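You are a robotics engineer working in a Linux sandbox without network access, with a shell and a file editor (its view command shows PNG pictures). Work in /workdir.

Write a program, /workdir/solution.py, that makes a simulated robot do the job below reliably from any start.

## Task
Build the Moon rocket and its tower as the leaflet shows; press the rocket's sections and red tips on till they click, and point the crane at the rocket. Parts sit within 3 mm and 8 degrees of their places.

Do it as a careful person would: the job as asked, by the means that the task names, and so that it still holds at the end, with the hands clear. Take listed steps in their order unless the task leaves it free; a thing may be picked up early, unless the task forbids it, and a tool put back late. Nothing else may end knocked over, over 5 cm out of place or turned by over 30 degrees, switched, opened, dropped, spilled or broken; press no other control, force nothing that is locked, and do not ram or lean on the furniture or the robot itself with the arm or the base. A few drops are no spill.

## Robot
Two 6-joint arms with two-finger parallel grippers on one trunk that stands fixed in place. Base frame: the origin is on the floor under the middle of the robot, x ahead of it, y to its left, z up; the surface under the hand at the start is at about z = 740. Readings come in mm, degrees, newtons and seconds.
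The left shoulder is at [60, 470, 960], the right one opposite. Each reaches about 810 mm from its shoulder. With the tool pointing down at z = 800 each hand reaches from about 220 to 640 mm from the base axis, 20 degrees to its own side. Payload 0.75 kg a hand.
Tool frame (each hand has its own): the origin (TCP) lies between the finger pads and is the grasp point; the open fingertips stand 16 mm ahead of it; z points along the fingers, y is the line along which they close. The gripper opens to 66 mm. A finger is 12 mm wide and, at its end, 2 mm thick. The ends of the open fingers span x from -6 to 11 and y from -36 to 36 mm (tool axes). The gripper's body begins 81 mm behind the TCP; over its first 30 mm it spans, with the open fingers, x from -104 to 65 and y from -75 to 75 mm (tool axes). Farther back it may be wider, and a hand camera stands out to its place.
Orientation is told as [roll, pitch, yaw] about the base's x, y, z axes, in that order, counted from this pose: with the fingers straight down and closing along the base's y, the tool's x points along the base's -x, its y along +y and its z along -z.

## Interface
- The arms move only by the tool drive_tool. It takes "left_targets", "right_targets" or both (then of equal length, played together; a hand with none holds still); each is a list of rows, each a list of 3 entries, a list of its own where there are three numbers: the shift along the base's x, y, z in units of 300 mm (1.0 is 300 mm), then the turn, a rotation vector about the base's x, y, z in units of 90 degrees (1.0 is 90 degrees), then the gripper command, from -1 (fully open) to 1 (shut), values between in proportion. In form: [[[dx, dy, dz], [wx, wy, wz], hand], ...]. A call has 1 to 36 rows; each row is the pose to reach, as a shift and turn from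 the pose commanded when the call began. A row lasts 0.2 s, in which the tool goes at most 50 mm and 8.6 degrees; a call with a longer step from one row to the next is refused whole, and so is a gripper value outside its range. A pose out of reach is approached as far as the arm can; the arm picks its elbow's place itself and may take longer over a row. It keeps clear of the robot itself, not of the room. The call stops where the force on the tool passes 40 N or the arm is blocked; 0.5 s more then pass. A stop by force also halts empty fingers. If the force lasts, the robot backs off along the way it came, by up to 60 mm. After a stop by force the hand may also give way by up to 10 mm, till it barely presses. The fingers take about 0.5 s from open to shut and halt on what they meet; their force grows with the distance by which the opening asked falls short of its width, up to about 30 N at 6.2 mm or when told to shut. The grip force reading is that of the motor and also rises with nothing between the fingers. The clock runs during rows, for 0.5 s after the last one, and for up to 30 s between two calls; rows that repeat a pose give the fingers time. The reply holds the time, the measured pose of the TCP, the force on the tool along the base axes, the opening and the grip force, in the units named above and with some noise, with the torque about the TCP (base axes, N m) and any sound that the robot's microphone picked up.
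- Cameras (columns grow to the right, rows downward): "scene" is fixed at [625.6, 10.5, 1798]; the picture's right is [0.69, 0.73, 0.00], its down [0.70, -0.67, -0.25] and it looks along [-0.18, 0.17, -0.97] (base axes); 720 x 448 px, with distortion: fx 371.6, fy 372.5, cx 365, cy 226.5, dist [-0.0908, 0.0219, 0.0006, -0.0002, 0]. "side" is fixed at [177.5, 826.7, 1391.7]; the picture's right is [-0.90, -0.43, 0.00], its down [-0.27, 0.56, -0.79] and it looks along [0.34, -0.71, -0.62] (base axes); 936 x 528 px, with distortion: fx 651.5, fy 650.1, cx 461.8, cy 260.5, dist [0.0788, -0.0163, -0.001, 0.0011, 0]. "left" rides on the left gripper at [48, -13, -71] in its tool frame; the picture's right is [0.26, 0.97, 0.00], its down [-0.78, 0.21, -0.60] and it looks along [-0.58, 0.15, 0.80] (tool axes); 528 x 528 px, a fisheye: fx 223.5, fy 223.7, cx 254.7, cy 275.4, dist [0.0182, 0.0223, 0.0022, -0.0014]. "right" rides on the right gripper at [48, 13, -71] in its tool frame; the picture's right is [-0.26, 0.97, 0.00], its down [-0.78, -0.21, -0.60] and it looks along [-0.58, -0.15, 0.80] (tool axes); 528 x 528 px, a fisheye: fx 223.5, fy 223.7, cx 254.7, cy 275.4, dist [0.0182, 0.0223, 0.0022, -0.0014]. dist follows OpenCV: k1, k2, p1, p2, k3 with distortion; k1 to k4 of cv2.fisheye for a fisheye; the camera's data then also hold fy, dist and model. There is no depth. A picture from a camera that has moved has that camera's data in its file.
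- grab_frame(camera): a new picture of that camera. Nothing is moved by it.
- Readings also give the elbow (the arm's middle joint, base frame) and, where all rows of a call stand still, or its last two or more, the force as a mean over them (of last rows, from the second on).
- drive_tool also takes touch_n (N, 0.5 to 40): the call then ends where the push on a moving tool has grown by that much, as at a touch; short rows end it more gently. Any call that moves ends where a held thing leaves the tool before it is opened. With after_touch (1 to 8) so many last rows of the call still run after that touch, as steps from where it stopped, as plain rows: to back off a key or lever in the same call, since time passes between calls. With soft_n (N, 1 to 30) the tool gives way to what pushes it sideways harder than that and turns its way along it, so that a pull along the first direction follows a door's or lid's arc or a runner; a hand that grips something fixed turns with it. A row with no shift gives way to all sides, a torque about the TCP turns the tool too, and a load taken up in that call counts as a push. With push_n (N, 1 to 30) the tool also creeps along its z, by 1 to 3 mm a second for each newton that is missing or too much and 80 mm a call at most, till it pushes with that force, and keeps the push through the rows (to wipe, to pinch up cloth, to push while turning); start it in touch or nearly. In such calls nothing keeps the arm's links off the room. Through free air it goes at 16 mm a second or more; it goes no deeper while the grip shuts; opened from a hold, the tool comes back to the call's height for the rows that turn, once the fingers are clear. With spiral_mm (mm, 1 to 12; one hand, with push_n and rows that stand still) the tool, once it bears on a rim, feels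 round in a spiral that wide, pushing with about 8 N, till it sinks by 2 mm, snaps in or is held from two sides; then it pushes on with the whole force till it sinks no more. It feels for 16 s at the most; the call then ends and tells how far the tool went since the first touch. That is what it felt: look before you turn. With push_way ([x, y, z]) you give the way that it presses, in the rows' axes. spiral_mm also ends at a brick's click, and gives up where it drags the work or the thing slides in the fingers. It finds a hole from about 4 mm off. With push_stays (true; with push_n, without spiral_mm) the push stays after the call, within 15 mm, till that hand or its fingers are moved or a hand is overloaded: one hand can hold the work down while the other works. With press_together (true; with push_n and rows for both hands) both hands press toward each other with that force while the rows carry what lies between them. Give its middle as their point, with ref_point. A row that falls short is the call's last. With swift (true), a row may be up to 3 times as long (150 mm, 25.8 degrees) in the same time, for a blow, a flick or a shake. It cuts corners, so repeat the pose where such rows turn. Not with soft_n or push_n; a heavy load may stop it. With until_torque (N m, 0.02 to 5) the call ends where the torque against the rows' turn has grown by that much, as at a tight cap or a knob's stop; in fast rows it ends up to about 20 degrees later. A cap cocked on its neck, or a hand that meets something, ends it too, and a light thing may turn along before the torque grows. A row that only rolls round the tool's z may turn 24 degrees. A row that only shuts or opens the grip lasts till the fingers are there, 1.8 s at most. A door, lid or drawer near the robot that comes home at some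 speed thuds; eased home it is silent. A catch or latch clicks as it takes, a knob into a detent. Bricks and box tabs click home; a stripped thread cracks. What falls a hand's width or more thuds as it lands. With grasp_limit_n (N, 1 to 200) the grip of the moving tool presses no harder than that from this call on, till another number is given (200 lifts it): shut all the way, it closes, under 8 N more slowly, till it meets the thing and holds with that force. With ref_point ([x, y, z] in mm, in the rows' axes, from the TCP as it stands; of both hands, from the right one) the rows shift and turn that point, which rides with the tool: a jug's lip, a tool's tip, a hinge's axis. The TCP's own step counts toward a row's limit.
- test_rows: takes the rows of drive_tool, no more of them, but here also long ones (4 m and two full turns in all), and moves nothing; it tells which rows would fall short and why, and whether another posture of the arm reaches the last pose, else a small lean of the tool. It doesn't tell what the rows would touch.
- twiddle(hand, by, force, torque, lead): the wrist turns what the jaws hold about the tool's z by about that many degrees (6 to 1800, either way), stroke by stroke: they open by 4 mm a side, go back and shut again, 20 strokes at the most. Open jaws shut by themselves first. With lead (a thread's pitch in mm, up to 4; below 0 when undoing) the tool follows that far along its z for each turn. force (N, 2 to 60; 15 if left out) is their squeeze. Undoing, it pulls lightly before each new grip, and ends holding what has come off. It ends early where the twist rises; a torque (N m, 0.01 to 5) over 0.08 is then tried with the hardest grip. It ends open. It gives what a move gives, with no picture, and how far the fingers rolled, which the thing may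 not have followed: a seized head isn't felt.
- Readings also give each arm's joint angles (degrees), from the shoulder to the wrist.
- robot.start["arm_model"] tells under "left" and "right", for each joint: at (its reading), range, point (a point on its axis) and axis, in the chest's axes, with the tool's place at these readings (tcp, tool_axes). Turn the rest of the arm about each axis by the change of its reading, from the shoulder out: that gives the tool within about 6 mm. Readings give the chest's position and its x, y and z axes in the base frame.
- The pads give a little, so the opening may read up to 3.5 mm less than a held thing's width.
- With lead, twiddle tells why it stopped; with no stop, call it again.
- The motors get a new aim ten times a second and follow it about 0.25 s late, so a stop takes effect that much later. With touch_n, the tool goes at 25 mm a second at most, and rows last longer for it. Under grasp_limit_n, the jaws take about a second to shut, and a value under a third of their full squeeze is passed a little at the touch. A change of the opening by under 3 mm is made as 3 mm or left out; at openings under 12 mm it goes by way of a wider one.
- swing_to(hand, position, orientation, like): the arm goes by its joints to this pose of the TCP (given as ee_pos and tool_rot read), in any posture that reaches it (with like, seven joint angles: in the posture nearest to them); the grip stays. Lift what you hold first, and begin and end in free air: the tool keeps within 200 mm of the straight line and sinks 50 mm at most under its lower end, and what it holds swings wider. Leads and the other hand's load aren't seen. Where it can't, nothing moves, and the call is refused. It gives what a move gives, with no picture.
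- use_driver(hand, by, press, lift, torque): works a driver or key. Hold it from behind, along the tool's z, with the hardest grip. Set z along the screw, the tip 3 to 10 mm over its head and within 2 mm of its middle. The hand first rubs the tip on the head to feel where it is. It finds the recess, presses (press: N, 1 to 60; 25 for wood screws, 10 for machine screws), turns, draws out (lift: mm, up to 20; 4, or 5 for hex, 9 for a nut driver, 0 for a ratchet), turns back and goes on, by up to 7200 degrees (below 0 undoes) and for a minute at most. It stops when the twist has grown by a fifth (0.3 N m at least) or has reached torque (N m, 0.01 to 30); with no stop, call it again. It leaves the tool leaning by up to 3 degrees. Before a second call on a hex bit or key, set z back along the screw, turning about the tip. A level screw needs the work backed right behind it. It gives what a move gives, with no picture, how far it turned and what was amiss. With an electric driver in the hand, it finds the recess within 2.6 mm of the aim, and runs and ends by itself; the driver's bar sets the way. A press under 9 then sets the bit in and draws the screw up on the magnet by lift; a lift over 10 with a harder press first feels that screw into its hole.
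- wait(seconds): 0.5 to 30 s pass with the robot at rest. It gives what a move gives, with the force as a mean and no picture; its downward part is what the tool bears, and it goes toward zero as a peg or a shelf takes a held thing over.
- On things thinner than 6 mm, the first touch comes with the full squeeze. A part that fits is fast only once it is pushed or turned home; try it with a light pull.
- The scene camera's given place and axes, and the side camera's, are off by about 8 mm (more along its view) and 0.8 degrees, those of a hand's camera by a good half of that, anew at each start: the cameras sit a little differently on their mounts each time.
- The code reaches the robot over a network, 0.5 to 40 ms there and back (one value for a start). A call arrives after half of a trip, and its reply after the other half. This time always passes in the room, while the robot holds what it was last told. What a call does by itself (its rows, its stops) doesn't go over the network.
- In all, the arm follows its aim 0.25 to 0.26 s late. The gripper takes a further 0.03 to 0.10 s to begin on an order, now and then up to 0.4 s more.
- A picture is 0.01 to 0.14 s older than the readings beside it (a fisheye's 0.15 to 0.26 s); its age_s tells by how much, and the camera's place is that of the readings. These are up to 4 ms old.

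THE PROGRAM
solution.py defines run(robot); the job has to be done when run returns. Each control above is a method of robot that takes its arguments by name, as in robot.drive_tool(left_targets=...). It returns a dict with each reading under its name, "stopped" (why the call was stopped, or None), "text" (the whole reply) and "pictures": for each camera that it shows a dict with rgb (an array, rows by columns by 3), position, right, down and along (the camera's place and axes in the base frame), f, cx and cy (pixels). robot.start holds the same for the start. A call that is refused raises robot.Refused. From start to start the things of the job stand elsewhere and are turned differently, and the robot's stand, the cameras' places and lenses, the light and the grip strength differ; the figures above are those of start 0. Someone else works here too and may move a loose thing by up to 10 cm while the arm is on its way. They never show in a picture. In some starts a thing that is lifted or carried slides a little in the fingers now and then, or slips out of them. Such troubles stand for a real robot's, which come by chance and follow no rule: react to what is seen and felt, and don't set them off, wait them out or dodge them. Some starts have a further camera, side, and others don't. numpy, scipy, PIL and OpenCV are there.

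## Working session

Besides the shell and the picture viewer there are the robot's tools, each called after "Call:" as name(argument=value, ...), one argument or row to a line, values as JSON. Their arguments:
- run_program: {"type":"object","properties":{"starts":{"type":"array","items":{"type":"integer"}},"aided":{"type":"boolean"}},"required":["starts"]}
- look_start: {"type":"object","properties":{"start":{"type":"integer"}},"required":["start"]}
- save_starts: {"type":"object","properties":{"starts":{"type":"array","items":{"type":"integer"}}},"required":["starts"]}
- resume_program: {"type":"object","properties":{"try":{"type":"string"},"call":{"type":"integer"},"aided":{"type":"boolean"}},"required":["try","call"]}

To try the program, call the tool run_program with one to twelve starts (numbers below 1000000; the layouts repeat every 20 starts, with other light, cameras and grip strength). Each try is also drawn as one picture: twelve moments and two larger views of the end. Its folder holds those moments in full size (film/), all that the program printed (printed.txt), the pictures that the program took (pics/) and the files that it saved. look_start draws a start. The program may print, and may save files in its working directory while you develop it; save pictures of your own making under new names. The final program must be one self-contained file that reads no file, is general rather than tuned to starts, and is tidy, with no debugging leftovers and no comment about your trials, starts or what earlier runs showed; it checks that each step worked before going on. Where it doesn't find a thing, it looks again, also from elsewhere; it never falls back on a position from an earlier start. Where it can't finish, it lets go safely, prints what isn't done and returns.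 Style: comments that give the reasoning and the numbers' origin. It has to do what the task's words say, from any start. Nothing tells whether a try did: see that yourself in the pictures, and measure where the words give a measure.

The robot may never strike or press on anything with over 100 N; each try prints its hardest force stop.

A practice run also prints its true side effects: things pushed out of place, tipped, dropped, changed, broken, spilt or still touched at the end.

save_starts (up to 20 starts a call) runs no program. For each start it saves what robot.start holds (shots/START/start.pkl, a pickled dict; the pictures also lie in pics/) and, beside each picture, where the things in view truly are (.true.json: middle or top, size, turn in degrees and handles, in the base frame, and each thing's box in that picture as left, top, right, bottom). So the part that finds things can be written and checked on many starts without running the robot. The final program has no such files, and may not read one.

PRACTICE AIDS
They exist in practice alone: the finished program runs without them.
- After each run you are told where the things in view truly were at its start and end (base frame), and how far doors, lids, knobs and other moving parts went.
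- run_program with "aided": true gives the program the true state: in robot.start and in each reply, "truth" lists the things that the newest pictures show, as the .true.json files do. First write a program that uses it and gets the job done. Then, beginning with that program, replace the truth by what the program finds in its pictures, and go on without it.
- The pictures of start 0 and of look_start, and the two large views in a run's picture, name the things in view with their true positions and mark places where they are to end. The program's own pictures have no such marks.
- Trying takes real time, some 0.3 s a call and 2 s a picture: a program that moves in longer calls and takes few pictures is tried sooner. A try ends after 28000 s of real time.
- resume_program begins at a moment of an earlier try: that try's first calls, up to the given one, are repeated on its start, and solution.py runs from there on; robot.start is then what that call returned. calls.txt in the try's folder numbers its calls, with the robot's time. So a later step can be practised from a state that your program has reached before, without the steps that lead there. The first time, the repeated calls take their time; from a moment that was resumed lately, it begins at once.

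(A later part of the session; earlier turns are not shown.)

```bash
cd /workdir; cat src/f_rig.py src/g_plan.py
```

```text
# ------------------------------------------------------------------ the robot and what it knows

class Rig:
    """Both arms and the things on the table, kept in step with the pictures.

    One covariance covers the errors of both arms and the places of the landmarks (pad and trays),
    so that every picture of a landmark also calibrates the arm that took it."""

    TRIM = 3.5  # mm; the arm is as stiff as 4 N/mm along its length, and its friction holds back up to about 10 N

    def __init__(self, robot):
        self.robot, self.reply, self.cut_short = robot, robot.start, False
        self.arms = [Arm(hand, robot.start) for hand in ("left", "right")]
        self.things, self.landmarks, self.sounds = [], [], []
        self.covariance = np.diag(np.tile(Arm.DOUBT, 2) ** 2)
        size = len(Arm.DOUBT)
        self.states = {arm: np.arange(size) + k * size for k, arm in enumerate(self.arms)}

    def take_command(self, arm):
        """Rows count from the commanded pose, which no reading tells; a swing to a pose just above makes it known."""
        place, angles = np.add(self.reply[arm.hand + "_ee_pos"], (0, 0, 15)), list(self.reply[arm.hand + "_tool_rot"])
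        with contextlib.suppress(self.robot.Refused):  # the guess at the command is good to some mm, so it will do
            self.reply = self.robot.swing_to(hand=arm.hand, position=list(place), orientation=angles,
                                             like=list(self.reply[arm.hand + "_joint angles"]))
            arm.read(self.reply)
            arm.take_over(tool_pose(place, angles), sure=True)

    def add_landmarks(self, bodies):
        """Takes on landmarks from a fixed camera, which may have seen them all up to 25 mm off the same way."""
        first = len(self.covariance)
        self.covariance = np.pad(self.covariance, (0, 3 * len(bodies)))
        self.covariance[first:, first:] = np.kron(np.ones((len(bodies), len(bodies))), np.diag([12.0, 12.0, 0.0]) ** 2)
        for k, body in enumerate(bodies):
            self.states[body] = first + 3 * k + np.arange(3)
            self.loosen(body, 5)
        self.landmarks += bodies
        self.things += bodies

    def loosen(self, landmark, doubt):
        """Allows for a landmark having shifted by doubt (mm), and turned by as much at 150 mm from its middle."""
        self.covariance[self.states[landmark], self.states[landmark]] += np.square([doubt, doubt, doubt / 150])

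    def forget(self, arm, way):
        """The remainder of an arm's error is another one after a way (mm) of 150 or so.

        The other errors are let to wander a little too, or many pictures from one place would make them too sure."""
        states, kept = self.states[arm][Arm.REMAINDER], np.exp(-(way / 150) ** 2)
        arm.error[Arm.REMAINDER] *= kept
        arm.bias *= 0.5 + kept / 2
        self.covariance[states] *= kept
        self.covariance[:, states] *= kept
        self.covariance[states, states] += (1.02 - kept ** 2) * Arm.DOUBT[Arm.REMAINDER] ** 2
        self.covariance[self.states[arm], self.states[arm]] += (0.004 * Arm.DOUBT) ** 2

    def shoot(self, arm):
        picture = Picture(self.robot.grab_frame(camera=arm.hand)["pictures"][arm.hand])
        arm.locate(picture.read @ inverse(arm.given_mount))
        return arm.mounted(picture)

    def fit(self, picture, wanted, free=None, reach=(6, 3), guesses=0):
        """Fits the arms, the landmarks and the free things to a picture; accept() or undo() must follow."""
        root = np.linalg.cholesky(self.covariance)
        linked = {arm: arm.sensitivity() @ root[self.states[arm]] for arm in self.arms}
        linked.update({body: np.eye(6)[:, [0, 1, 5]] @ root[self.states[body]] for body in self.landmarks})
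        return Fit([picture], self.things, wanted, free or {}, linked, reach, guesses)

    def accept(self, fit):
        root, size = np.linalg.cholesky(self.covariance), len(self.covariance)
        self.covariance = root @ np.linalg.inv(fit.information)[:size, :size] @ root.T
        for arm in self.arms:
            arm.error += root[self.states[arm]] @ fit.x[:size]
            arm.locate()

    def drive(self, arm, poses, rest=0, **options):
        """Commands poses, in as many calls as it takes; a stop ends them."""
        poses, start = poses + poses[-1:] * rest, arm.T
        for first in range(0, len(poses), 36):
            batch = poses[first:first + 36]
            self.reply = self.robot.drive_tool(**{arm.hand + "_targets": [arm.row(T) for T in batch]}, **options)
            arm.command = batch[-1]
            self.sounds += [line for line in self.reply["text"].splitlines() if line.startswith("heard")]
            self.cut_short = bool(self.reply["stopped"]) or "out of reach" in self.reply["text"]
            if self.cut_short:
                break
        for each in self.arms:
            each.read(self.reply)
        if self.cut_short:  # the robot then holds the hand where it is, by a command that can only be guessed
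            arm.take_over(arm.chain.frames(arm.q + arm.lead(arm.q, 0))[2], sure=False)
        step = gap(start, arm.T)
        self.forget(arm, norm(step[:3]) + 200 * norm(step[3:]))
        arm.locate()

    def follow(self, arm, path, rest=1, free=True, **options):
        """Runs through joint angles. A way that ends in free air tells how far the command must lead the joints."""
        self.drive(arm, arm.commands(path), rest, **options)
        if free and not self.cut_short:
            # Most of what one move misses by is chance, so only a part of it is learned.
            arm.bias += 0.45 * (arm.chain.angles(arm.command) - arm.q - arm.lead(arm.q, arm.slack) - arm.bias)

    def move(self, arm, goal, stride=20, rest=1, free=True, **options):
        self.follow(arm, arm.line(arm.T, goal, stride), rest, free, **options)

    def grip(self, arm, opening, force=200):
        arm.opening = opening
        self.drive(arm, [arm.command], 2, grasp_limit_n=force)

    def bear(self, arm, line, force):
        """Commands the hand onto the upright through a pose, at its present height, pushing down with a force (N)."""
        q = arm.angles(shift(0, 0, arm.T[2, 3] - line[2, 3]) @ line)
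        steps = np.linspace(arm.chain.angles(arm.command), q + arm.lead(q, 0) + force * arm.yielding(), 4)[1:]
        self.drive(arm, [arm.chain.frames(step)[2] for step in steps], 1)

    def press(self, arm, line, most, done):
        """Pushes down along the upright through a pose, harder and harder up to most (N) or until done(), and lets up.

        As the push changes, the joints' friction lets the hand stray by some mm, and the stack leans with it.
        A click then jerks the stack and unlatches a joint below, so each stray is made up for before the next step."""
        trim, force = np.zeros(2), 0

        def push():
            self.bear(arm, shift(*trim) @ line, force)
            stray = (arm.T - line)[:2, 3]
            trim[:] = np.clip(trim - 0.8 * stray, -self.TRIM, self.TRIM)
            return norm(stray)

        # The robot would stop at a reading of 40 N.
        while force < most and not done() and norm(arm.force) < 34:
            force += 4
            for _ in range(3):
                if push() < 0.7 or done():
                    break
        while force > 0:
            trim *= max(force - 8, 0) / force
            force = max(force - 8, 0)
            push()

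    def stir(self, arm, centre, radius, force):
        """Takes the tool out from a pose, round it and back while it bears down, for a part to drop into its hole."""
        angles = np.radians(np.arange(0, 481, 24))
        radii = radius * np.minimum(np.minimum(angles, angles[::-1]) / np.radians(72), 1)
        path = arm.angles(np.array([shift(r * np.cos(a), r * np.sin(a)) @ centre for a, r in zip(angles, radii)]))
        self.drive(arm, arm.commands(path, force), 1)
# ------------------------------------------------------------------ planning

GRIP_POINT = shift(2, 0, 6)  # the middle of the pads' ends, in the tool's frame
FINGER_GAP = 8.0  # between each open finger and the part: thrice the usual error of an approach
ROUND = 15  # a round part is tried at headings this far apart


class Kind:
    """How the parts of one shape are handled.

    period is the turn that leaves the shape the same, width its size between the fingers,
    grips the points (x, z) for the middle of the pads, headings the ways that the hand may face.
    neck is the height of a shoulder that the fingertips can push on, and their opening there; force is the grip (N)."""

    def __init__(self, name, period, width, grips, headings=(0,), neck=None, force=24):
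        self.name, self.shape, self.period, self.width = name, SHAPES[name], period, width
        self.neck, self.force = neck, force
        self.opening = min(OPEN, width + 2 * FINGER_GAP)
        self.skin = self.shape.skin(6)
        self.spins = np.array([turn("z", angle) for angle in range(0, 360, period)])
        tilts = [sign * tilt for tilt in (12, 24, 34, 43, 49, 54, 62, 75, 90, 105) for sign in (1, -1)] + [0]
        options = list(itertools.product(enumerate(grips), headings, tilts))
        self.holds = np.array([upright(x, 0, z, heading) @ turn("y", -tilt) @ TOOL_DOWN @ inverse(GRIP_POINT)
                               for (_, (x, z)), heading, tilt in options])
        # An upright hand sees the pad best and presses straightest; the first grip is the surest.
        self.costs = np.array([0.4 * (tilt / 45) ** 2 + 0.2 * rank for (rank, _), _, tilt in options])


KINDS = {kind.name: kind for kind in (
    Kind("tail", 90, 60.2, [(0, 23)], range(0, 90, ROUND)),
    Kind("fin", 360, 3.8, [(4, 25), (10, 22), (16, 18)], (0, 180), force=200),
    Kind("first", ROUND, 50.2, [(0, 60), (0, 70)], neck=(80.4, 22)),
    Kind("booster", ROUND, 26, [(0, 80), (0, 91)]),
    Kind("tip", ROUND, 26, [(0, 13)], neck=(26, 9), force=19),  # a thin shell: the full squeeze of 30 N can shatter it
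    Kind("ring", ROUND, 50.2, [(0, 14)], neck=(16.2, 22.5)),
    Kind("second", ROUND, 50.2, [(0, 34)], neck=(56.6, 16.5)),
    Kind("third", ROUND, 35, [(0, 21)], neck=(39.6, 12.5)),
    Kind("capsule", ROUND, 25, [(0, 15)], neck=(21, 15)),
    Kind("escape", ROUND, 14.8, [(0, 14)], neck=(11.2, 9.5)),
    Kind("tower", 90, 26.4, [(0, 80), (0, 92)]),
    Kind("crane", 360, 26, [(0, 19), (-7, 20), (-13, 21), (-19, 21)], (0, 180)),
)}


class Outline:
    """An arm's hand and forearm as points, to measure how much room they have.

    Room is the distance from the nearest thing as a share of what is comfortable:
    5 mm for the fingers and what they carry, 15 mm for the rest, whose size is less well known."""

    LEAST = 0.4

    def __init__(self, arm):
        self.arm = arm
        y = -13 * arm.side
        self.body = Shape([box(*span, "hand") for span in (
            (-35, 25, -80, 80, -103, -72), (-30, 30, -20, 20, -135, -103),  # the fingers' rail, the motor
            (25, 63, y - 12, y + 12, -95, -75),  # the camera
            (-122, -77, -22, 22, -142, -92), (-77, -30, -22, 22, -142, -100),  # an unused camera, its bracket
            (-45, 25, -40, 40, -220, -135))]).skin(9)  # the wrist
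        blade, knuckle = FINGERS[1]
        self.finger = np.vstack([blade.skin(4), knuckle.skin(8)])
        self.forearm = Shape([box(0, arm.chain.fore, -30, 30, -30, 30, "hand")]).skin(20)

    def room(self, q, opening, bodies, load=np.zeros((0, 3)), between=None):
        """The room at the joint angles q. load are points that ride with the tool, between a body amid the fingers."""
        joints, axes, _ = self.arm.chain.frames(q + self.arm.error[:6])
        finger = self.finger + (0, opening / 2, 0)
        points = np.vstack([apply(self.arm.tool_at(q), np.vstack([finger, finger * (1, -1, 1), load, self.body])),
                            apply(pose(joints[2], np.c_[axes[3], axes[1], np.cross(axes[3], axes[1])]), self.forearm)])
        comfort = np.where(np.arange(len(points)) < 2 * len(finger) + len(load), 5.0, 15.0)
        room = ((points[:, 2] - TABLE_Z) / comfort).min()
        if between:
            room = min(room, between.distance(points[comfort > 5]).min() / 10)
        for body in bodies:
            local = apply(inverse(body.T), points)
            near = np.all((local > body.shape.low - 45) & (local < body.shape.high + 45), axis=1)
            if near.any():
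                room = min(room, (body.shape.distance(local[near]) / comfort[near]).min())
        return room


def strain(arm, tools):
    """How awkward tool poses are for an arm: 0 for an easy one, inf for one that it can't take."""
    q, stretch = arm.angles(tools), arm.chain.stretch(tools)
    spare = np.degrees(np.minimum(q - arm.chain.limits[:, 0], arm.chain.limits[:, 1] - q))
    roll, pitch, spin = np.moveaxis(np.degrees(q[..., 3:]), -1, 0)
    # A straight elbow or wrist is singular: small shifts of the tool then need large turns.
    cost = (np.maximum(stretch - 0.9, 0) / 0.065) ** 3 + (np.maximum(stretch - 0.985, 0) / 0.005) ** 2 \
        + (np.maximum(32 - pitch, 0) / 12) ** 2 + 0.5 * (roll / 90) ** 2 + 0.3 * (spin / 150) ** 2
    # What lies just beyond a straight arm is reached by leaning the hand.
    possible = (stretch < 1.008) & (stretch > 0.4) & (pitch > 14) & np.all(spare > (5, 2, 2, 12, 5, 12), axis=-1)
    return np.where(possible, cost, np.inf)


def leaned(arm, tool, pivot):
    """The tool's pose, leaned about a point toward the shoulder if the arm would be too straight.

    3.5 degrees is what the play of a peg or slot takes while it is only just entered."""
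    wrist = arm.chain.wrist(tool)
    excess = norm(wrist) * (1 - 0.988 / arm.chain.stretch(tool))
    axis = np.cross(wrist, wrist + arm.chain.shoulder - pivot) * (1, 1, 0)
    angle = np.clip(excess * norm(wrist) / (norm(axis) + 1), 0, np.radians(3.5))
    return pose(pivot, rotation(unit(axis) * angle)) @ shift(*-pivot) @ tool


class Station:
    """A pose that a part may be put at or taken from, coming straight down by rise (mm)."""

    def __init__(self, T, rise, step=None):
        self.T, self.rise, self.step = T, rise, step


class Leg:
    """One carry: an arm takes a part in this hold and puts it at a station.

    At each end, spin is the turn of the part's shape that is meant, and rise the height at which the hand is free."""

    def __init__(self, planner, take, put):
        _, arm, hold, _ = take
        self.arm, self.hold, self.station = planner.outlines[arm].arm, planner.kind.holds[hold], planner.stations[put[0]]
        self.spin, self.end_spin = (planner.kind.spins[end[3]] for end in (take, put))
        self.rise, self.end_rise = (planner.rises[end[0], hold, end[3]] for end in (take, put))


class Planner:
    """Finds the cheapest series of carries that brings a part to one of its goals.

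    A part that no one hand can both take and fit is set down on the way and taken anew.
    Postures are priced all at once; the slow test for room is made only for those on the cheapest series."""

    LEG_COST = 4.0  # a further carry is about as risky as the most awkward posture

    def __init__(self, outlines, part, goals, rests, bodies, chance=0.0):
        """chance adds so much at random to the costs, lest a series that has failed be tried over and over."""
        self.outlines, self.kind = outlines, KINDS[part.name]
        self.bodies = [body for body in bodies if body is not part]
        self.stations = [Station(part.T, 0)] + goals + rests
        self.goals = np.arange(len(goals)) + 1
        kind, places = self.kind, np.array([station.T for station in self.stations])
        self.tools = places[:, None, None] @ kind.spins @ kind.holds[:, None]  # station, hold, spin
        # The hand has to get high enough for the fingertips to clear the part, or for the part to clear its peg.
        tops = np.array([apply(T, kind.skin)[:, 2].max() for T in places])
        self.rises = np.maximum(tops[:, None, None] + 22 - self.tools[..., 2, 3],
                                np.array([station.rise for station in self.stations])[:, None, None])
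        raised = self.tools.copy()
        raised[..., 2, 3] += self.rises
        self.costs = np.stack([np.maximum(strain(outline.arm, self.tools), strain(outline.arm, raised))
                               for outline in outlines], 1) + kind.costs[:, None] / 2  # station, arm, hold, spin
        self.costs += chance * np.random.default_rng().random(self.costs.shape[:3])[..., None]
        for k, outline in enumerate(outlines):
            corners = outline.body[ConvexHull(outline.body).vertices]
            self.costs[:, k][(self.tools[..., 2, :3] @ corners.T).min(-1) + self.tools[..., 2, 3] < TABLE_Z + 6] = np.inf
        self.tested = np.zeros(self.costs.shape, bool)
        self.least = self.costs.min(-1)

    def test(self, index):
        station, arm, hold, spin = index
        outline, tool = self.outlines[arm], self.tools[station, hold, spin]
        part, room = Body(self.kind.name, self.kind.shape, self.stations[station].T), 1.0
        # The test begins 3 mm up, since the fingertips are meant to come close to what a low part stands on.
        for height in np.linspace(3, self.rises[station, hold, spin], 3):
            q = outline.arm.angles(leaned(outline.arm, shift(0, 0, height) @ tool, part.T[:3, 3] + (0, 0, height)))
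            room = min(room, outline.room(q, self.kind.opening, self.bodies, between=part))
            if room < outline.LEAST:
                break
        self.costs[index] += 8 * (1 - room) ** 2 if room >= outline.LEAST else np.inf
        self.tested[index] = True
        self.least[index[:3]] = self.costs[index[:3]].min()

    def cheapest(self):
        """The cost and the takes and puts (station, arm, hold, spin) of the cheapest series of up to three carries."""
        least = self.least.reshape(len(self.stations), -1)
        reached, trail, best = np.r_[0, np.full(len(least) - 1, np.inf)], [], (np.inf, [])
        for _ in range(3):
            taken = reached[:, None] + least
            put = taken.min(0) + least + self.LEG_COST
            trail.insert(0, (taken.argmin(0), put.argmin(1)))
            reached = put.min(1)
            station = self.goals[reached[self.goals].argmin()]
            if reached[station] < best[0]:
                best = reached[station], []
                for came_from, carried_by in trail:
                    way = np.unravel_index(carried_by[station], self.least.shape[1:])
                    ends = came_from[carried_by[station]], station
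                    best[1][:0] = [(end, *way, self.costs[(end, *way)].argmin()) for end in ends]
                    station = ends[0]
            reached[self.goals] = np.inf
        return best

    def plan(self):
        """The cost of the cheapest series with room enough, and its first carry (None if there is no series)."""
        for _ in range(3000):
            cost, series = self.cheapest()
            untested = [index for index in series if not self.tested[index]]
            if not series:
                break
            if not untested:
                self.series = series
                return cost, Leg(self, *series[:2])
            for index in untested:
                self.test(index)
        return np.inf, None


def floor_under(landmarks, spots):
    """The height of the flat surface under spots (x, y), and how far each is from the nearest edge of one."""
    height, margin = np.full(len(spots), TABLE_Z), np.full(len(spots), np.inf)
    for body in landmarks:
        floor = body.shape.solids[0].corners.max(0)
        beyond = (abs((spots - body.T[:2, 3]) @ body.T[:2, :2]) - floor[:2]).max(1)
        height[beyond < 0] += floor[2]
        margin = np.minimum(margin, abs(beyond))
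    return height, margin


def lattice(low, high, spacing):
    return np.stack(np.meshgrid(*(np.arange(a, b, spacing) for a, b in zip(low, high))), -1).reshape(-1, 2)


def resting_places(landmarks, things, kind):
    """Free, flat spots between and on the landmarks, where a part can be set down upright."""
    outline = ConvexHull(np.vstack([apply(body.T, body.shape.solids[0].corners)[:, :2] for body in landmarks]))
    grid, foot = lattice(outline.min_bound, outline.max_bound, 12), norm(kind.skin[kind.skin[:, 2] < 1, :2]).max()
    grid = grid[(grid @ outline.equations[:, :2].T + outline.equations[:, 2]).max(1) < -foot]
    height, margin = floor_under(landmarks, grid)
    spots, flat = np.c_[grid, height], margin > foot + 10
    for body in things:
        solids = [solid for solid in body.shape.solids if solid.corners[:, 2].max() > PAD_TOP + 1] \
            if body in landmarks else body.shape.solids
        for solid, height in itertools.product(solids, (3, 10)):
            flat &= solid.distance(apply(inverse(body.T), spots + (0, 0, height))) > kind.shape.radius_xy + 14
    chosen = []
    for spot in spots[flat]:
        if all(norm(spot - other) > 30 for other in chosen):
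            chosen.append(spot)
    return [Station(upright(*spot, yaw), 15) for spot in chosen for yaw in range(0, kind.period, 30)]


def route(outline, goal, bodies):
    """Joint angles that take the hand and its load up, across and down to a pose, or None.

    The way is as low as there is room for; where going over things won't do, it leads round them."""
    arm = outline.arm
    load = apply(arm.held.local, KINDS[arm.held.name].skin) if arm.held else np.zeros((0, 3))
    bodies = [body for body in bodies if not body.rides(arm)]

    def room(path):
        return min(outline.room(q, max(arm.width, arm.opening), bodies, load) for q in path)

    def raised(T, z):
        """T at another height, drawn in toward the shoulder where the arm would get too straight."""
        high = shift(0, 0, z - T[2, 3]) @ T
        wrist, longest = arm.chain.wrist(high), max(0.97 * (arm.chain.upper + arm.chain.fore), norm(arm.chain.wrist(T)))
        inward = max(norm(wrist[:2]) - np.sqrt(max(longest ** 2 - wrist[2] ** 2, 1)), 0)
        return shift(*-inward * unit(wrist[:2])) @ high

    ends, options = (arm.T, goal), [(0.3, None)]
    way = unit(goal[:2, 3] - arm.T[:2, 3])
    for aside, extra in itertools.product((0, 130, -130, 240, -240), (0, 20, 45, 75, 110, 150, 200, 260, 320)):
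        tops = [raised(T, max(arm.T[2, 3], goal[2, 3]) + extra) for T in ends]
        up, down = arm.line(arm.T, tops[0], 20), arm.line(tops[1], goal, 20)
        corners = [up[-1], arm.feasible(arm.angles(tops[1]))]
        if aside:
            middle = shift(-aside * way[1], aside * way[0]) @ arm.tool_at(np.mean(corners, 0))
            if strain(arm, middle) > 6:
                continue
            corners.insert(1, arm.angles(middle))
        # The arm trails its command, so it would cut the corners if their rows weren't repeated.
        across = [q for start, end in zip(corners, corners[1:]) for q in [start] + arm.sweep(start, end)]
        fine = across + [(a + b) / 2 for a, b in zip(across, across[1:])]
        # Fast travel wants more than twice the room of slow work; the ways up and down begin where it is tight.
        options.append((min(room(fine) / 2.4, room(up[1:] + down[:-1] + across[:1]) / 0.8), up + across + across[-1:] + down))
        if options[-1][0] >= 1 or (aside and max(margin for margin, _ in options) > 0.6):
            break
    return max(options, key=lambda option: option[0])[1]
```

```bash
cd /workdir; cat src/h_find.py src/i_steps.py src/j_survey.py
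```

```text
# ------------------------------------------------------------------ finding things

HUE_PLANE = np.array([(1, -1, 0) / np.sqrt(2), (1, 1, -2) / np.sqrt(6)]).T  # the two directions across grey


class Evidence:
    """For every other pixel of a picture: how much better each paint explains it than the known things do."""

    def __init__(self, picture, grounds, others, former=()):
        """grounds are what things stand on, and former such grounds as have been moved a little."""
        self.picture, self.eye = picture, picture.T[:3, 3]
        colour = cv2.resize(picture.rgb, None, fx=0.5, fy=0.5, interpolation=cv2.INTER_AREA)
        self.size = colour.shape[:2]
        pixels = lattice((0.5, 0.5), picture.rgb.shape[1::-1], 2)
        self.rays = picture.rays(pixels)
        self.depth, index, _, self.paint = cast(grounds, self.eye, self.rays)
        self.paint[index < 0] = PAINT["wood"]
        # The hand is modelled only roughly, so a wide border round it is left out.
        hand = (cast(picture.fingers, self.eye, self.rays)[1] >= 0).reshape(self.size).astype(np.uint8)
        self.valid = picture.shows(pixels) & (cv2.dilate(hand, np.ones((9, 9))).ravel() == 0)
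        logs = np.log(colour.reshape(-1, 3) + 6)
        spots = self.eye + self.depth[:, None] * self.rays
        near = self.valid & (cast(former, self.eye, self.rays)[1] < 0) & np.all((spots[:, :2] > WORK_AREA[0]) & (spots[:, :2] < WORK_AREA[1]), axis=1)
        self.likelihood = self.judge(logs - self.colour_cast((logs - PAINT_LOG[self.paint])[near]), colour.mean(2).ravel())
        self.explain(others)

    @staticmethod
    def colour_cast(misses):
        """The commonest difference between the ground's colours and the usual ones: the camera's tint and exposure."""
        tint = np.median(misses, 0) if len(misses) else np.zeros(3)
        for _ in range(6):
            weight = np.exp(-(norm((misses - tint) @ HUE_PLANE) / 0.1) ** 2 - ((misses - tint).mean(1) / 0.5) ** 2)
            tint = tint + weight @ (misses - tint) / (weight.sum() + 1)
        return tint

    def judge(self, logs, level):
        """Each paint's log likelihood. Its hue may be bleached, or tinted by the ground; shade darkens it at little cost."""
        hue, ground = logs @ HUE_PLANE, PAINT_LOG[self.paint] @ HUE_PLANE
        found = []
        for paint, slack in zip(PAINT_LOG, PAINT_SLACK):
            own, tint = 0.2 * np.sqrt(slack) * paint @ HUE_PLANE, 0.12 * slack * ground
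            x, y = (hue - paint @ HUE_PLANE - tint * (slack > 1.3)).T
            noise = (0.04 + 2 / (level + 6)) ** 2
            a, b, c = (own[i] * own[j] + tint[:, i] * tint[:, j] + noise * (i == j) for i, j in ((0, 0), (0, 1), (1, 1)))
            brighter = (logs - paint).mean(1)
            found.append(-0.5 * ((c * x * x - 2 * b * x * y + a * y * y) / (a * c - b * b) + np.log(a * c - b * b)
                                 + (brighter / np.where(brighter > 0, 0.25 * slack, 0.6)) ** 2))
        return np.array(found, np.float32)

    def explain(self, bodies):
        """Takes more things as known."""
        depth, index, _, paint = cast(bodies, self.eye, self.rays)
        front = (index >= 0) & (depth < self.depth)
        self.depth[front], self.paint[front] = depth[front], paint[front]
        known = self.likelihood[self.paint, np.arange(len(self.paint))]
        # What neither paint explains says nothing for either of them, hence the floor.
        self.gain = np.clip(np.maximum(self.likelihood, -1) - np.maximum(known, -1), -3, 3) / 3
        self.valid &= self.paint != PAINT["unknown"]

    def weigh(self, points, paints, normals=None):
        """The gains at points, and the pixels that a square millimetre there covers (none where it is hidden)."""
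        sight = self.eye - points
        distance = norm(sight)
        column, row = np.moveaxis(np.clip(self.picture.project(points) / 2, 0, np.array(self.size[::-1]) - 1).astype(int), -1, 0)
        at = row * self.size[1] + column
        facing = 1 if normals is None else np.maximum((sight * normals).sum(-1), 0) / distance
        return self.gain[paints, at], facing * (self.picture.focal / distance) ** 2 * (distance < self.depth[at] + 12) * self.valid[at]


class Finder:
    """Looks for things of one shape: first by their colours at every pose, then by their edges at the best few."""

    def __init__(self, name, shape, headings, period=None):
        self.name, self.shape, self.random = name, shape, np.random.default_rng(0)
        # Lines drawn at random meet a surface evenly, so their entry points are a fair sample of it.
        body, hits = Body(name, shape, shift(z=TABLE_Z + 40 * shape.radius) @ shift(*-shape.middle)), []
        for way in unit(self.random.normal(size=(80, 3))):
            eye = apply(body.T, shape.middle) + 20 * shape.radius * way
            across = unit(np.cross(way, self.random.normal(size=(30, 3)))) * np.sqrt(self.random.random((30, 1)))
            rays = unit(across / 20 - way)
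            depth, index, normal, paint = cast([body], eye, rays)
            hits += list(np.c_[apply(inverse(body.T), eye + depth[:, None] * rays), normal, paint][index >= 0])
        hits = self.random.permutation(hits)[:400]
        self.points, self.normals, self.paints = hits[:, :3], hits[:, 3:6], hits[:, 6].astype(int)
        grid = self.random.uniform(shape.low, shape.high, (4000, 3))
        self.centre = grid[shape.distance(grid) < 0].mean(0)
        self.headings, self.rests = headings, list(self.toppled(period)) if period else []

    def toppled(self, period):
        """The other ways to rest on a floor: those where tipping by 10 degrees either way would lift the centre."""
        corners = np.vstack([solid.corners for solid in self.shape.solids]) - self.centre
        for axis in "yx" if period == 360 else "y":
            angles = np.arange(0, 360, 2)
            heights = np.array([-apply(turn(axis, angle), corners)[:, 2].min() for angle in angles])
            lowest = np.min([np.roll(heights, k) for k in range(-5, 6)], axis=0)
            for angle, height in zip(angles[heights == lowest], heights[heights == lowest]):
                if 0 < angle < (360 if period == 360 else 181) and (axis, angle) != ("x", 180):
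                    yield shift(z=height) @ turn(axis, angle) @ shift(*-self.centre)

    def weigh(self, views, poses, count=None):
        """Gains and weights: view x pose x surface point."""
        axes = np.swapaxes(poses[:, :3, :3], 1, 2)
        points, normals = self.points[:count] @ axes + poses[:, None, :3, 3], self.normals[:count] @ axes
        return np.swapaxes([view.weigh(points, self.paints[:count], normals) for view in views], 0, 1)

    def scores(self, views, poses, count=None):
        return np.concatenate([self.weigh(views, poses[first:first + 2000], count).prod(0).sum(0).mean(1)
                               for first in range(0, len(poses), 2000)])

    def candidates(self, views, spots, rests, headings):
        """Scores and poses for a centre over any of the spots (x, y, floor): a few turns at each of the best places."""
        poses, paints = [], np.flatnonzero(np.bincount(self.paints) > len(self.paints) / 8)
        for rest in rests:
            weighed = [view.weigh(spots + (0, 0, apply(rest, self.centre)[2]), paints[:, None]) for view in views]
            promise = sum(gain.max(0) * weight for gain, weight in weighed)
            turned = np.array([turn("z", angle) @ rest for angle in headings])
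            poses += [shift(*spot) @ turned for spot in spots[np.argsort(-promise)[:800 // len(rests)]]]
        poses = np.concatenate(poses)
        poses, found = poses[np.argsort(-self.scores(views, poses, 50))], []
        for _ in range(3):
            centres = poses[:, :2, :3] @ self.centre + poses[:, :2, 3]
            here = norm(centres - centres[:1]) < 0.8 * self.shape.radius
            rivals, poses = poses[here][:400], poses[~here]
            rivals = rivals[np.argsort(-self.scores(views, rivals))] if len(rivals) else rivals
            for _ in range(4):
                if len(rivals):
                    found.append(self.polish(views, rivals[0]))
                    cos = ((rivals[:, :3, :3] * rivals[0, :3, :3]).sum((1, 2)) - 1) / 2
                    rivals = rivals[cos < np.cos(np.radians(20))]
        return found

    def polish(self, views, T):
        for size in 0.1 * self.shape.radius * np.array([1, 0.5, 0.25]):
            middle = shift(*apply(T, self.centre))
            steps = self.random.normal(size=(40, 3)) * (size, size, 40 * size / self.shape.radius) * (np.arange(40) > 0)[:, None]
            poses = np.array([middle @ upright(x, y, 0, yaw) @ inverse(middle) @ T for x, y, yaw in steps])
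            scores = self.scores(views, poses)
            T = poses[scores.argmax()]
        return scores.max(), T

    def verify(self, views, T, others):
        """Fits a candidate to the four clearest views of it; returns it, and the share of its edges borne out."""
        body, clearness = Body(self.name, self.shape, T), self.weigh(views, T[None])[1].sum((1, 2))
        share, count = Fit([views[k].picture for k in np.argsort(clearness)[-4:]], others + [body], [body],
                           {body: resting_spread(body, 0.05 * self.shape.radius + 1.5)}, None, (9, 4, 3), 300).seen(body)
        return body, share * count / (count + 10)

    def find(self, views, spots, others):
        """The likeliest thing (or None), and the share of its edges borne out."""
        best, top = (0.0, None, 0.0), 1e-9
        # Most things stand, so that is tried first and gets the benefit of the doubt.
        for rests, headings, bonus in (([shift(*-self.centre[:2])], self.headings, 0.08), (self.rests, range(0, 360, ROUND), 0)):
            found = self.candidates(views, spots, rests, headings) if rests and best[2] < 0.8 else []
            for score, T in sorted(found, key=lambda candidate: -candidate[0]):
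                top = max(top, score) if best[1] is None else top
                # The merit counts the colours' evidence and the edges'; a true thing shows 90 % of its edges at most.
                merit = bonus + 0.5 * np.log(max(score / top, 0.01))
                if merit + 0.9 > best[0]:
                    body, share = self.verify(views, T, others)
                    best = max(best, (merit + share, body, share), key=lambda result: result[0])
        return best[1:]


def resting_spread(part, doubt):
    """How a part that rests on something flat may be off: in place and heading, and a little in lean if it lies."""
    middle = part.T @ shift(*part.shape.middle)
    lean = 1.5 * doubt if lean_of(part.T) > 30 else 0
    free = spread_about(shift(*middle[:3, 3]), part.T, doubt, doubt, 0.1 * lean, lean, lean, doubt * min(80 / part.shape.radius, 2.5))
    if part.name == "fin" and not lean:  # its holder lets it lean by some 10 degrees either way
        free = np.c_[free, spread_about(part.T, part.T, 0, 0, 0, 2 * doubt)]
    return free
# ------------------------------------------------------------------ the leaflet

class Step:
    """One part's place: its pose on the part of an earlier step (base; None is the pad).

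    entry is the height above that place at which the part first meets its peg or slot,
    and aside how far along the base's x it must keep from that place on its way down."""

    def __init__(self, title, name, base, local, entry, clicks=False, aside=0.0):
        self.title, self.name, self.base, self.local = title, name, base, local
        self.entry, self.clicks, self.aside, self.part = entry, clicks, aside, None


def leaflet_steps():
    """The leaflet's steps in its order; the steps within one inner list may come in any order."""
    tail = Step("tail section", "tail", None, upright(ROCKET_X, 0, PAD_TOP, 45), 9.9)
    fins = [Step("fin", "fin", tail, turn("z", yaw) @ shift(FIN_RADIUS), 34.2) for yaw in (0, 90, 180, 270)]
    first = Step("first stage", "first", tail, shift(z=34.2), 8.9, True)
    # A booster stands only 1.4 mm from the tail, and would land on its rim if it came straight down.
    boosters = [Step("booster", "booster", None, shift(ROCKET_X + side * BOOSTER_OFFSET, 0, PAD_TOP), 11.9, aside=side * 7)
                for side in (-1, 1)]
    tips = [Step("red tip", "tip", booster, shift(z=99.1), 7.8, True) for booster in boosters]
    ring = Step("black ring", "ring", first, shift(z=80.4), 8.9, True)
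    second = Step("second stage", "second", ring, shift(z=16.2), 9.0, True)
    third = Step("third stage", "third", second, shift(z=56.6), 8.8, True)
    capsule = Step("capsule", "capsule", third, shift(z=39.6), 7.8, True)
    escape = Step("escape tower", "escape", capsule, shift(z=27.3), 6.6, True)
    lower = Step("lower tower section", "tower", None, shift(TOWER_X, 0, PAD_TOP), 11.9)
    upper = Step("upper tower section", "tower", lower, shift(z=100.2), 11.8)
    crane = Step("crane", "crane", upper, shift(z=100.2), 11.8)  # its jib is along the pad's x, toward the rocket
    return [[tail], fins, [first], boosters, tips, [ring], [second], [third], [capsule], [escape], [lower], [upper], [crane]]
# ------------------------------------------------------------------ getting about, and keeping track

class Mishap(Exception):
    """A step didn't work out; it may be tried again."""


class Surveyor(Rig):
    """Knows where everything is: the landmarks, the loose parts and what must not be touched.

    Whatever a picture fails to show at its place goes into lost, to be searched for."""

    # Large parts are looked for first, so that their pixels aren't taken for small ones.
    KIT = "first second tail tower tower booster booster ring third crane tip tip fin fin fin fin capsule escape".split()
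    # The share of its edges that a thing must show. True things show 60 % or more, wrong places under 40 %.
    FOUND, MISSED = 0.5, 0.35
    # Heights, headings and tilts of the hand for seeing a spot from several sides.
    VIEWS = (210, 0, 10), (185, -40, 10), (185, 40, 10), (165, 0, -10)

    def __init__(self, robot):
        super().__init__(robot)
        self.outlines = {arm: Outline(arm) for arm in self.arms}
        self.obstacles = [Body("stand", stand_shape(), np.eye(4))]
        self.pad, self.trays, self.loose, self.lost, self.parked = None, [], [], [], set()
        self.finders = {name: Finder(name, kind.shape, range(0, kind.period, ROUND), kind.period) for name, kind in KINDS.items()}
        for name, shape, headings in (("leaflet", leaflet_shape(), range(-45, 46, ROUND)),  # it faces its reader
                                      ("green tray", tray_shape("green"), range(0, 180, ROUND)),
                                      ("blue tray", tray_shape("blue"), range(0, 180, ROUND)),
                                      ("pad", pad_shape(), range(0, 360, ROUND))):
            self.finders[name] = Finder(name, shape, headings)

    # -------------------------------------------------------------- moving

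    def travel(self, arm, goal):
        path = route(self.outlines[arm], goal, self.things + self.obstacles)
        if path is None:
            raise Mishap("there is no room on the way")
        self.parked.discard(arm)
        self.follow(arm, path, rest=2)
        if self.cut_short:
            raise Mishap("the arm was stopped on its way")
        # No friction is as large as 2.5 degrees, so the robot must then have changed its command by itself.
        if not arm.sure or abs(arm.q - path[-1]).max() > np.radians(2.5):
            self.take_command(arm)
            self.move(arm, goal, 8, rest=2)

    def park(self, arm):
        """Takes a hand to the side of the table, out of the other's way and the scene camera's."""
        if arm not in self.parked:
            self.travel(arm, shift(280, arm.side * 520, 1040) @ TOOL_DOWN)
            self.parked.add(arm)

    def work_with(self, arm):
        for other in self.arms:
            if other is not arm:
                self.park(other)

    def correct(self, arm, goal, tolerance, tries=2):
        """Friction leaves a move off by about a millimetre each way, by chance, so another may do better."""
        for _ in range(tries):
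            miss = goal[:3, 3] - arm.T[:3, 3]
            if norm(miss[:2]) < tolerance and abs(miss[2]) < 1.8:
                break
            self.move(arm, goal, 4)

    def view(self, arm, point, height, heading, tilt):
        """Brings a hand's camera to where it has a point of the table in view, ahead of the fingers, if it can."""
        way = point[:2] - arm.chain.shoulder[:2]
        for higher, back, ahead in sorted(itertools.product((0, 50, 110, 180), (0, 50, 100), (0, 20)), key=sum):
            x, y = arm.chain.shoulder[:2] + unit(way) * np.clip(norm(way) - 70 - back, 250, 510 + 3 * ahead - back)
            goal = upright(x, y, TABLE_Z + height + higher, bearing(way) + heading) @ turn("y", -tilt - ahead) @ TOOL_DOWN
            load = apply(arm.held.local, KINDS[arm.held.name].skin) if arm.held else np.zeros((0, 3))
            others = [body for body in self.things + self.obstacles if body is not arm.held]
            if strain(arm, goal) < 3 and self.outlines[arm].room(arm.angles(goal), OPEN, others, load) > 2.4:
                self.work_with(arm)
                arm.opening = arm.opening if arm.held else OPEN
                self.travel(arm, goal)
                return True
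        return False

    def nearest_arm(self, point):
        return min(self.arms, key=lambda arm: (arm.held is None, norm(point[:2] - arm.chain.shoulder[:2])))

    # -------------------------------------------------------------- looking

    def missed(self, fit, body):
        """Whether a picture that shows enough of a body's place doesn't show the body."""
        share, count = fit.seen(body)
        return count > 40 and share < self.MISSED

    def look(self, picture, free=None, reach=(9, 3), guesses=300, without=()):
        """Fits the arm, the landmarks and the free things to a picture of a hand.

        A tray that doesn't fit is just left out, since each part on it is looked for by itself."""
        free, covariance = free or {}, self.covariance.copy()
        fixed = [body for body in self.things
                 if body not in [*self.loose, *free, *without] and not any(map(body.rides, self.lost))]
        fit = self.fit(picture, fixed + list(free), free, reach, guesses)
        if self.missed(fit, self.pad):  # if it was only nudged, a wider search catches it again
            fit.undo()
            self.loosen(self.pad, 8)
            fit = self.fit(picture, fixed + list(free), free, (max(reach[0], 30), 9, 3), max(guesses, 2000))
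        moved = [body for body in self.landmarks if self.missed(fit, body)]
        if not moved:
            self.accept(fit)
            return fit
        fit.undo()
        self.covariance = covariance
        if self.pad in moved:
            self.lost.append(self.pad)
        return self.look(picture, free, reach, guesses, [*without, *moved])

    def check_on_others(self, picture, but):
        """Refines the loose parts that a picture shows from near by, and notes those that have gone."""
        for part in self.loose:
            if part not in [but, *self.lost] and norm(part.T[:3, 3] - picture.T[:3, 3]) < 260:
                fit = Fit([picture], self.things, [part], {part: resting_spread(part, 1.5)}, None, (8, 3), 100)
                if self.missed(fit, part):
                    self.lost.append(part)
                if fit.seen(part)[0] < 0.7 or fit.seen(part)[1] < 40:
                    fit.undo()

    def scout(self, arm, point, views=VIEWS, reach=(12, 4), guesses=500, without=()):
        """Pictures of a spot from several sides."""
        pictures = []
        for view in views:
            if self.view(arm, point, *view):
                pictures.append(self.shoot(arm))
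                self.look(pictures[-1], None, reach, guesses, without)
                pictures[-1].freeze()
        return pictures

    # -------------------------------------------------------------- finding

    def spots(self, spacing, middle=None, radius=np.inf):
        """Where a thing may rest (x, y, floor): anywhere within reach, or near some point."""
        grid = lattice(*WORK_AREA, spacing)
        grid = grid if middle is None else grid[norm(grid - middle[:2]) < radius]
        return np.c_[grid, floor_under(self.landmarks, grid)[0]]

    def settle_on_floor(self, part):
        """Makes a loose part ride on the tray or pad that it rests on."""
        middle = apply(part.T, part.shape.middle)[None, :2]
        part.attach(next((body for body in self.landmarks if floor_under([body], middle)[0] > TABLE_Z), None))

    def find_landmarks(self):
        """Finds the leaflet, the trays and the pad: in the scene camera's picture, or else from a raised hand."""
        found = {}
        spots = np.insert(lattice((200, -650), (900, 650), 14), 2, TABLE_Z, axis=1)
        for arm, y in [(None, 0)] * 2 + [(arm, arm.side * y) for y in (250, 0, 100) for arm in self.arms]:
            if arm and not self.view(arm, np.array([450, y]), 300, 0, 10):
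                continue
            picture = self.shoot(arm) if arm else Picture(self.robot.grab_frame(camera="scene")["pictures"]["scene"])
            picture.freeze()
            view = Evidence(picture, [], self.obstacles + list(found.values()))
            for name in ("leaflet", "green tray", "blue tray", "pad"):
                if name not in found:
                    body, share = self.finders[name].find([view], spots[spots[:, 0] > 480] if name == "leaflet" else spots,
                                                          self.obstacles + list(found.values()))
                    if share > (0.4 if name == "leaflet" else 0.6):  # the leaflet's print hides many of its edges
                        found[name] = body
                        view.explain([body])
            if len(found) == 4:
                self.obstacles.append(found["leaflet"])
                self.pad, self.trays = found["pad"], [found["green tray"], found["blue tray"]]
                self.add_landmarks([*self.trays, self.pad])
                return
        raise Mishap("the leaflet, the trays and the pad weren't all found")

    def align(self, pictures):
        """Makes the trays and some pictures agree, since parts are told by how they differ from their ground."""
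        play = spread(1.5, 1.5, 1.5, 0.3, 0.3, 0.3)
        for tray in self.trays:
            near = [picture for picture in pictures if norm(picture.T[:2, 3] - tray.T[:2, 3]) < 230]
            fit = Fit(near, self.things, [tray], {tray: spread(10, 10, yaw=3), **dict.fromkeys(near, play)}, None, (30, 9, 3), 2000)
            if self.missed(fit, tray):
                fit.undo()
                self.relocate(tray, near)
            self.loosen(tray, 2)
        for picture in pictures:
            Fit([picture], self.things, self.landmarks, {picture: play}, None, (8, 3), 100)

    def find_parts(self, names, pictures, spots):
        """Looks for loose parts at spots in pictures of the hands, and returns the names of those that weren't found."""
        others = self.obstacles + [body for body in self.things if body not in self.landmarks]
        views, missing = [Evidence(picture, self.landmarks, others) for picture in pictures], []
        for name in names:
            part, share = self.finders[name].find(views, spots, self.things) if views else (None, 0)
            if share < self.FOUND:
                missing.append(name)
                continue
            self.settle_on_floor(part)
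            self.things.append(part)
            self.loose.append(part)
            for view in views:
                view.explain([part])
                # Each part that is found also pins the pictures down better for the smaller ones to come.
                Fit([view.picture], self.things, self.things, {view.picture: spread(0.7, 0.7, 0.7, 0.15, 0.15, 0.15)}, None, (3,))
        return missing

    def search_round(self, names, point, views, radius):
        pictures = self.scout(self.nearest_arm(point), point, views)
        self.align(pictures)
        return self.find_parts(names, pictures, self.spots(4, point, radius))

    def search(self, names, near):
        """Looks for parts round a point, then round the landmarks, then all over the table."""
        names = self.search_round(names, near, self.VIEWS, 170)
        wider = [body.T[:2, 3] for body in self.landmarks] + list(lattice((320, -480), (700, 500), 240))
        for point in sorted(wider, key=lambda point: norm(point - near[:2])):
            if names:
                names = self.search_round(names, point, self.VIEWS[:3], 200)
        if names:
            raise Mishap(f"the {names[0]} is nowhere to be seen")

    def survey(self):
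        """Finds everything, and calibrates both arms by what their cameras see of the landmarks."""
        for arm in self.arms:
            self.take_command(arm)
        for arm in self.arms:
            self.park(arm)
        self.find_landmarks()
        pictures, middle = [], self.pad.T[:3, 3]
        for arm in self.arms[::-1]:
            # Until the arm is calibrated, its readings and the landmarks may together be 45 px off.
            # So wide a search could take a far tray's plain edges for others, so trays count only from near by.
            self.scout(arm, middle, [(240, 0, 10)], (48, 14, 4), 4000, self.trays)
            pictures += self.scout(arm, middle, [(210, 35, 25), (210, -35, 20)], (24, 9, 3), 2000, self.trays)
            for tray, other in itertools.permutations(self.trays):
                if self.nearest_arm(tray.T[:3, 3]) is arm:
                    pictures += self.scout(arm, tray.T[:3, 3], self.VIEWS, (24, 9, 3), 2000, [other])
        self.recover()
        self.align(pictures)
        spots = self.spots(4)
        missing = self.find_parts(self.KIT, pictures, spots[spots[:, 2] == TABLE_Z + TRAY_FLOOR])
        if missing:
            self.search(missing, self.trays[0].T[:3, 3])

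    def relocate(self, landmark, pictures):
        """Finds a tray or the pad that was moved, if it can; what stands on it goes along."""
        grounds = [body for body in self.landmarks if body is not landmark]
        others = [body for body in self.things + self.obstacles if not body.rides(landmark)]
        views = [Evidence(picture, grounds, others, [landmark]) for picture in pictures]
        spots = self.spots(8, landmark.T[:3, 3], 140) * (1, 1, 0) + (0, 0, TABLE_Z)
        body, share = self.finders[landmark.name].find(views, spots, others) if views else (None, 0)
        if share > self.FOUND:
            # A tray looks the same either way round, and a shove doesn't turn it so far.
            landmark.T = upright(*body.T[:3, 3], yaw_of(landmark.T) + wrap(yaw_of(body.T) - yaw_of(landmark.T), 180))
            self.loosen(landmark, 3)
        return share > self.FOUND

    def recover(self):
        """Searches for whatever is lost. A part can be searched for only with empty hands."""
        if self.pad in self.lost:
            middle = self.pad.T[:3, 3]
            if not self.relocate(self.pad, self.scout(self.nearest_arm(middle), middle, ((260, 0, 10), (230, -40, 10), (230, 40, 10)))):
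                raise Mishap("the pad isn't to be found")
            self.lost.remove(self.pad)
        parts = sorted(self.lost, key=lambda part: self.KIT.index(part.name))
        if parts and not any(arm.held for arm in self.arms):
            for part in parts:
                for listed in (self.lost, self.loose, self.things):
                    listed.remove(part)
            self.search([part.name for part in parts], parts[0].T[:3, 3])
```

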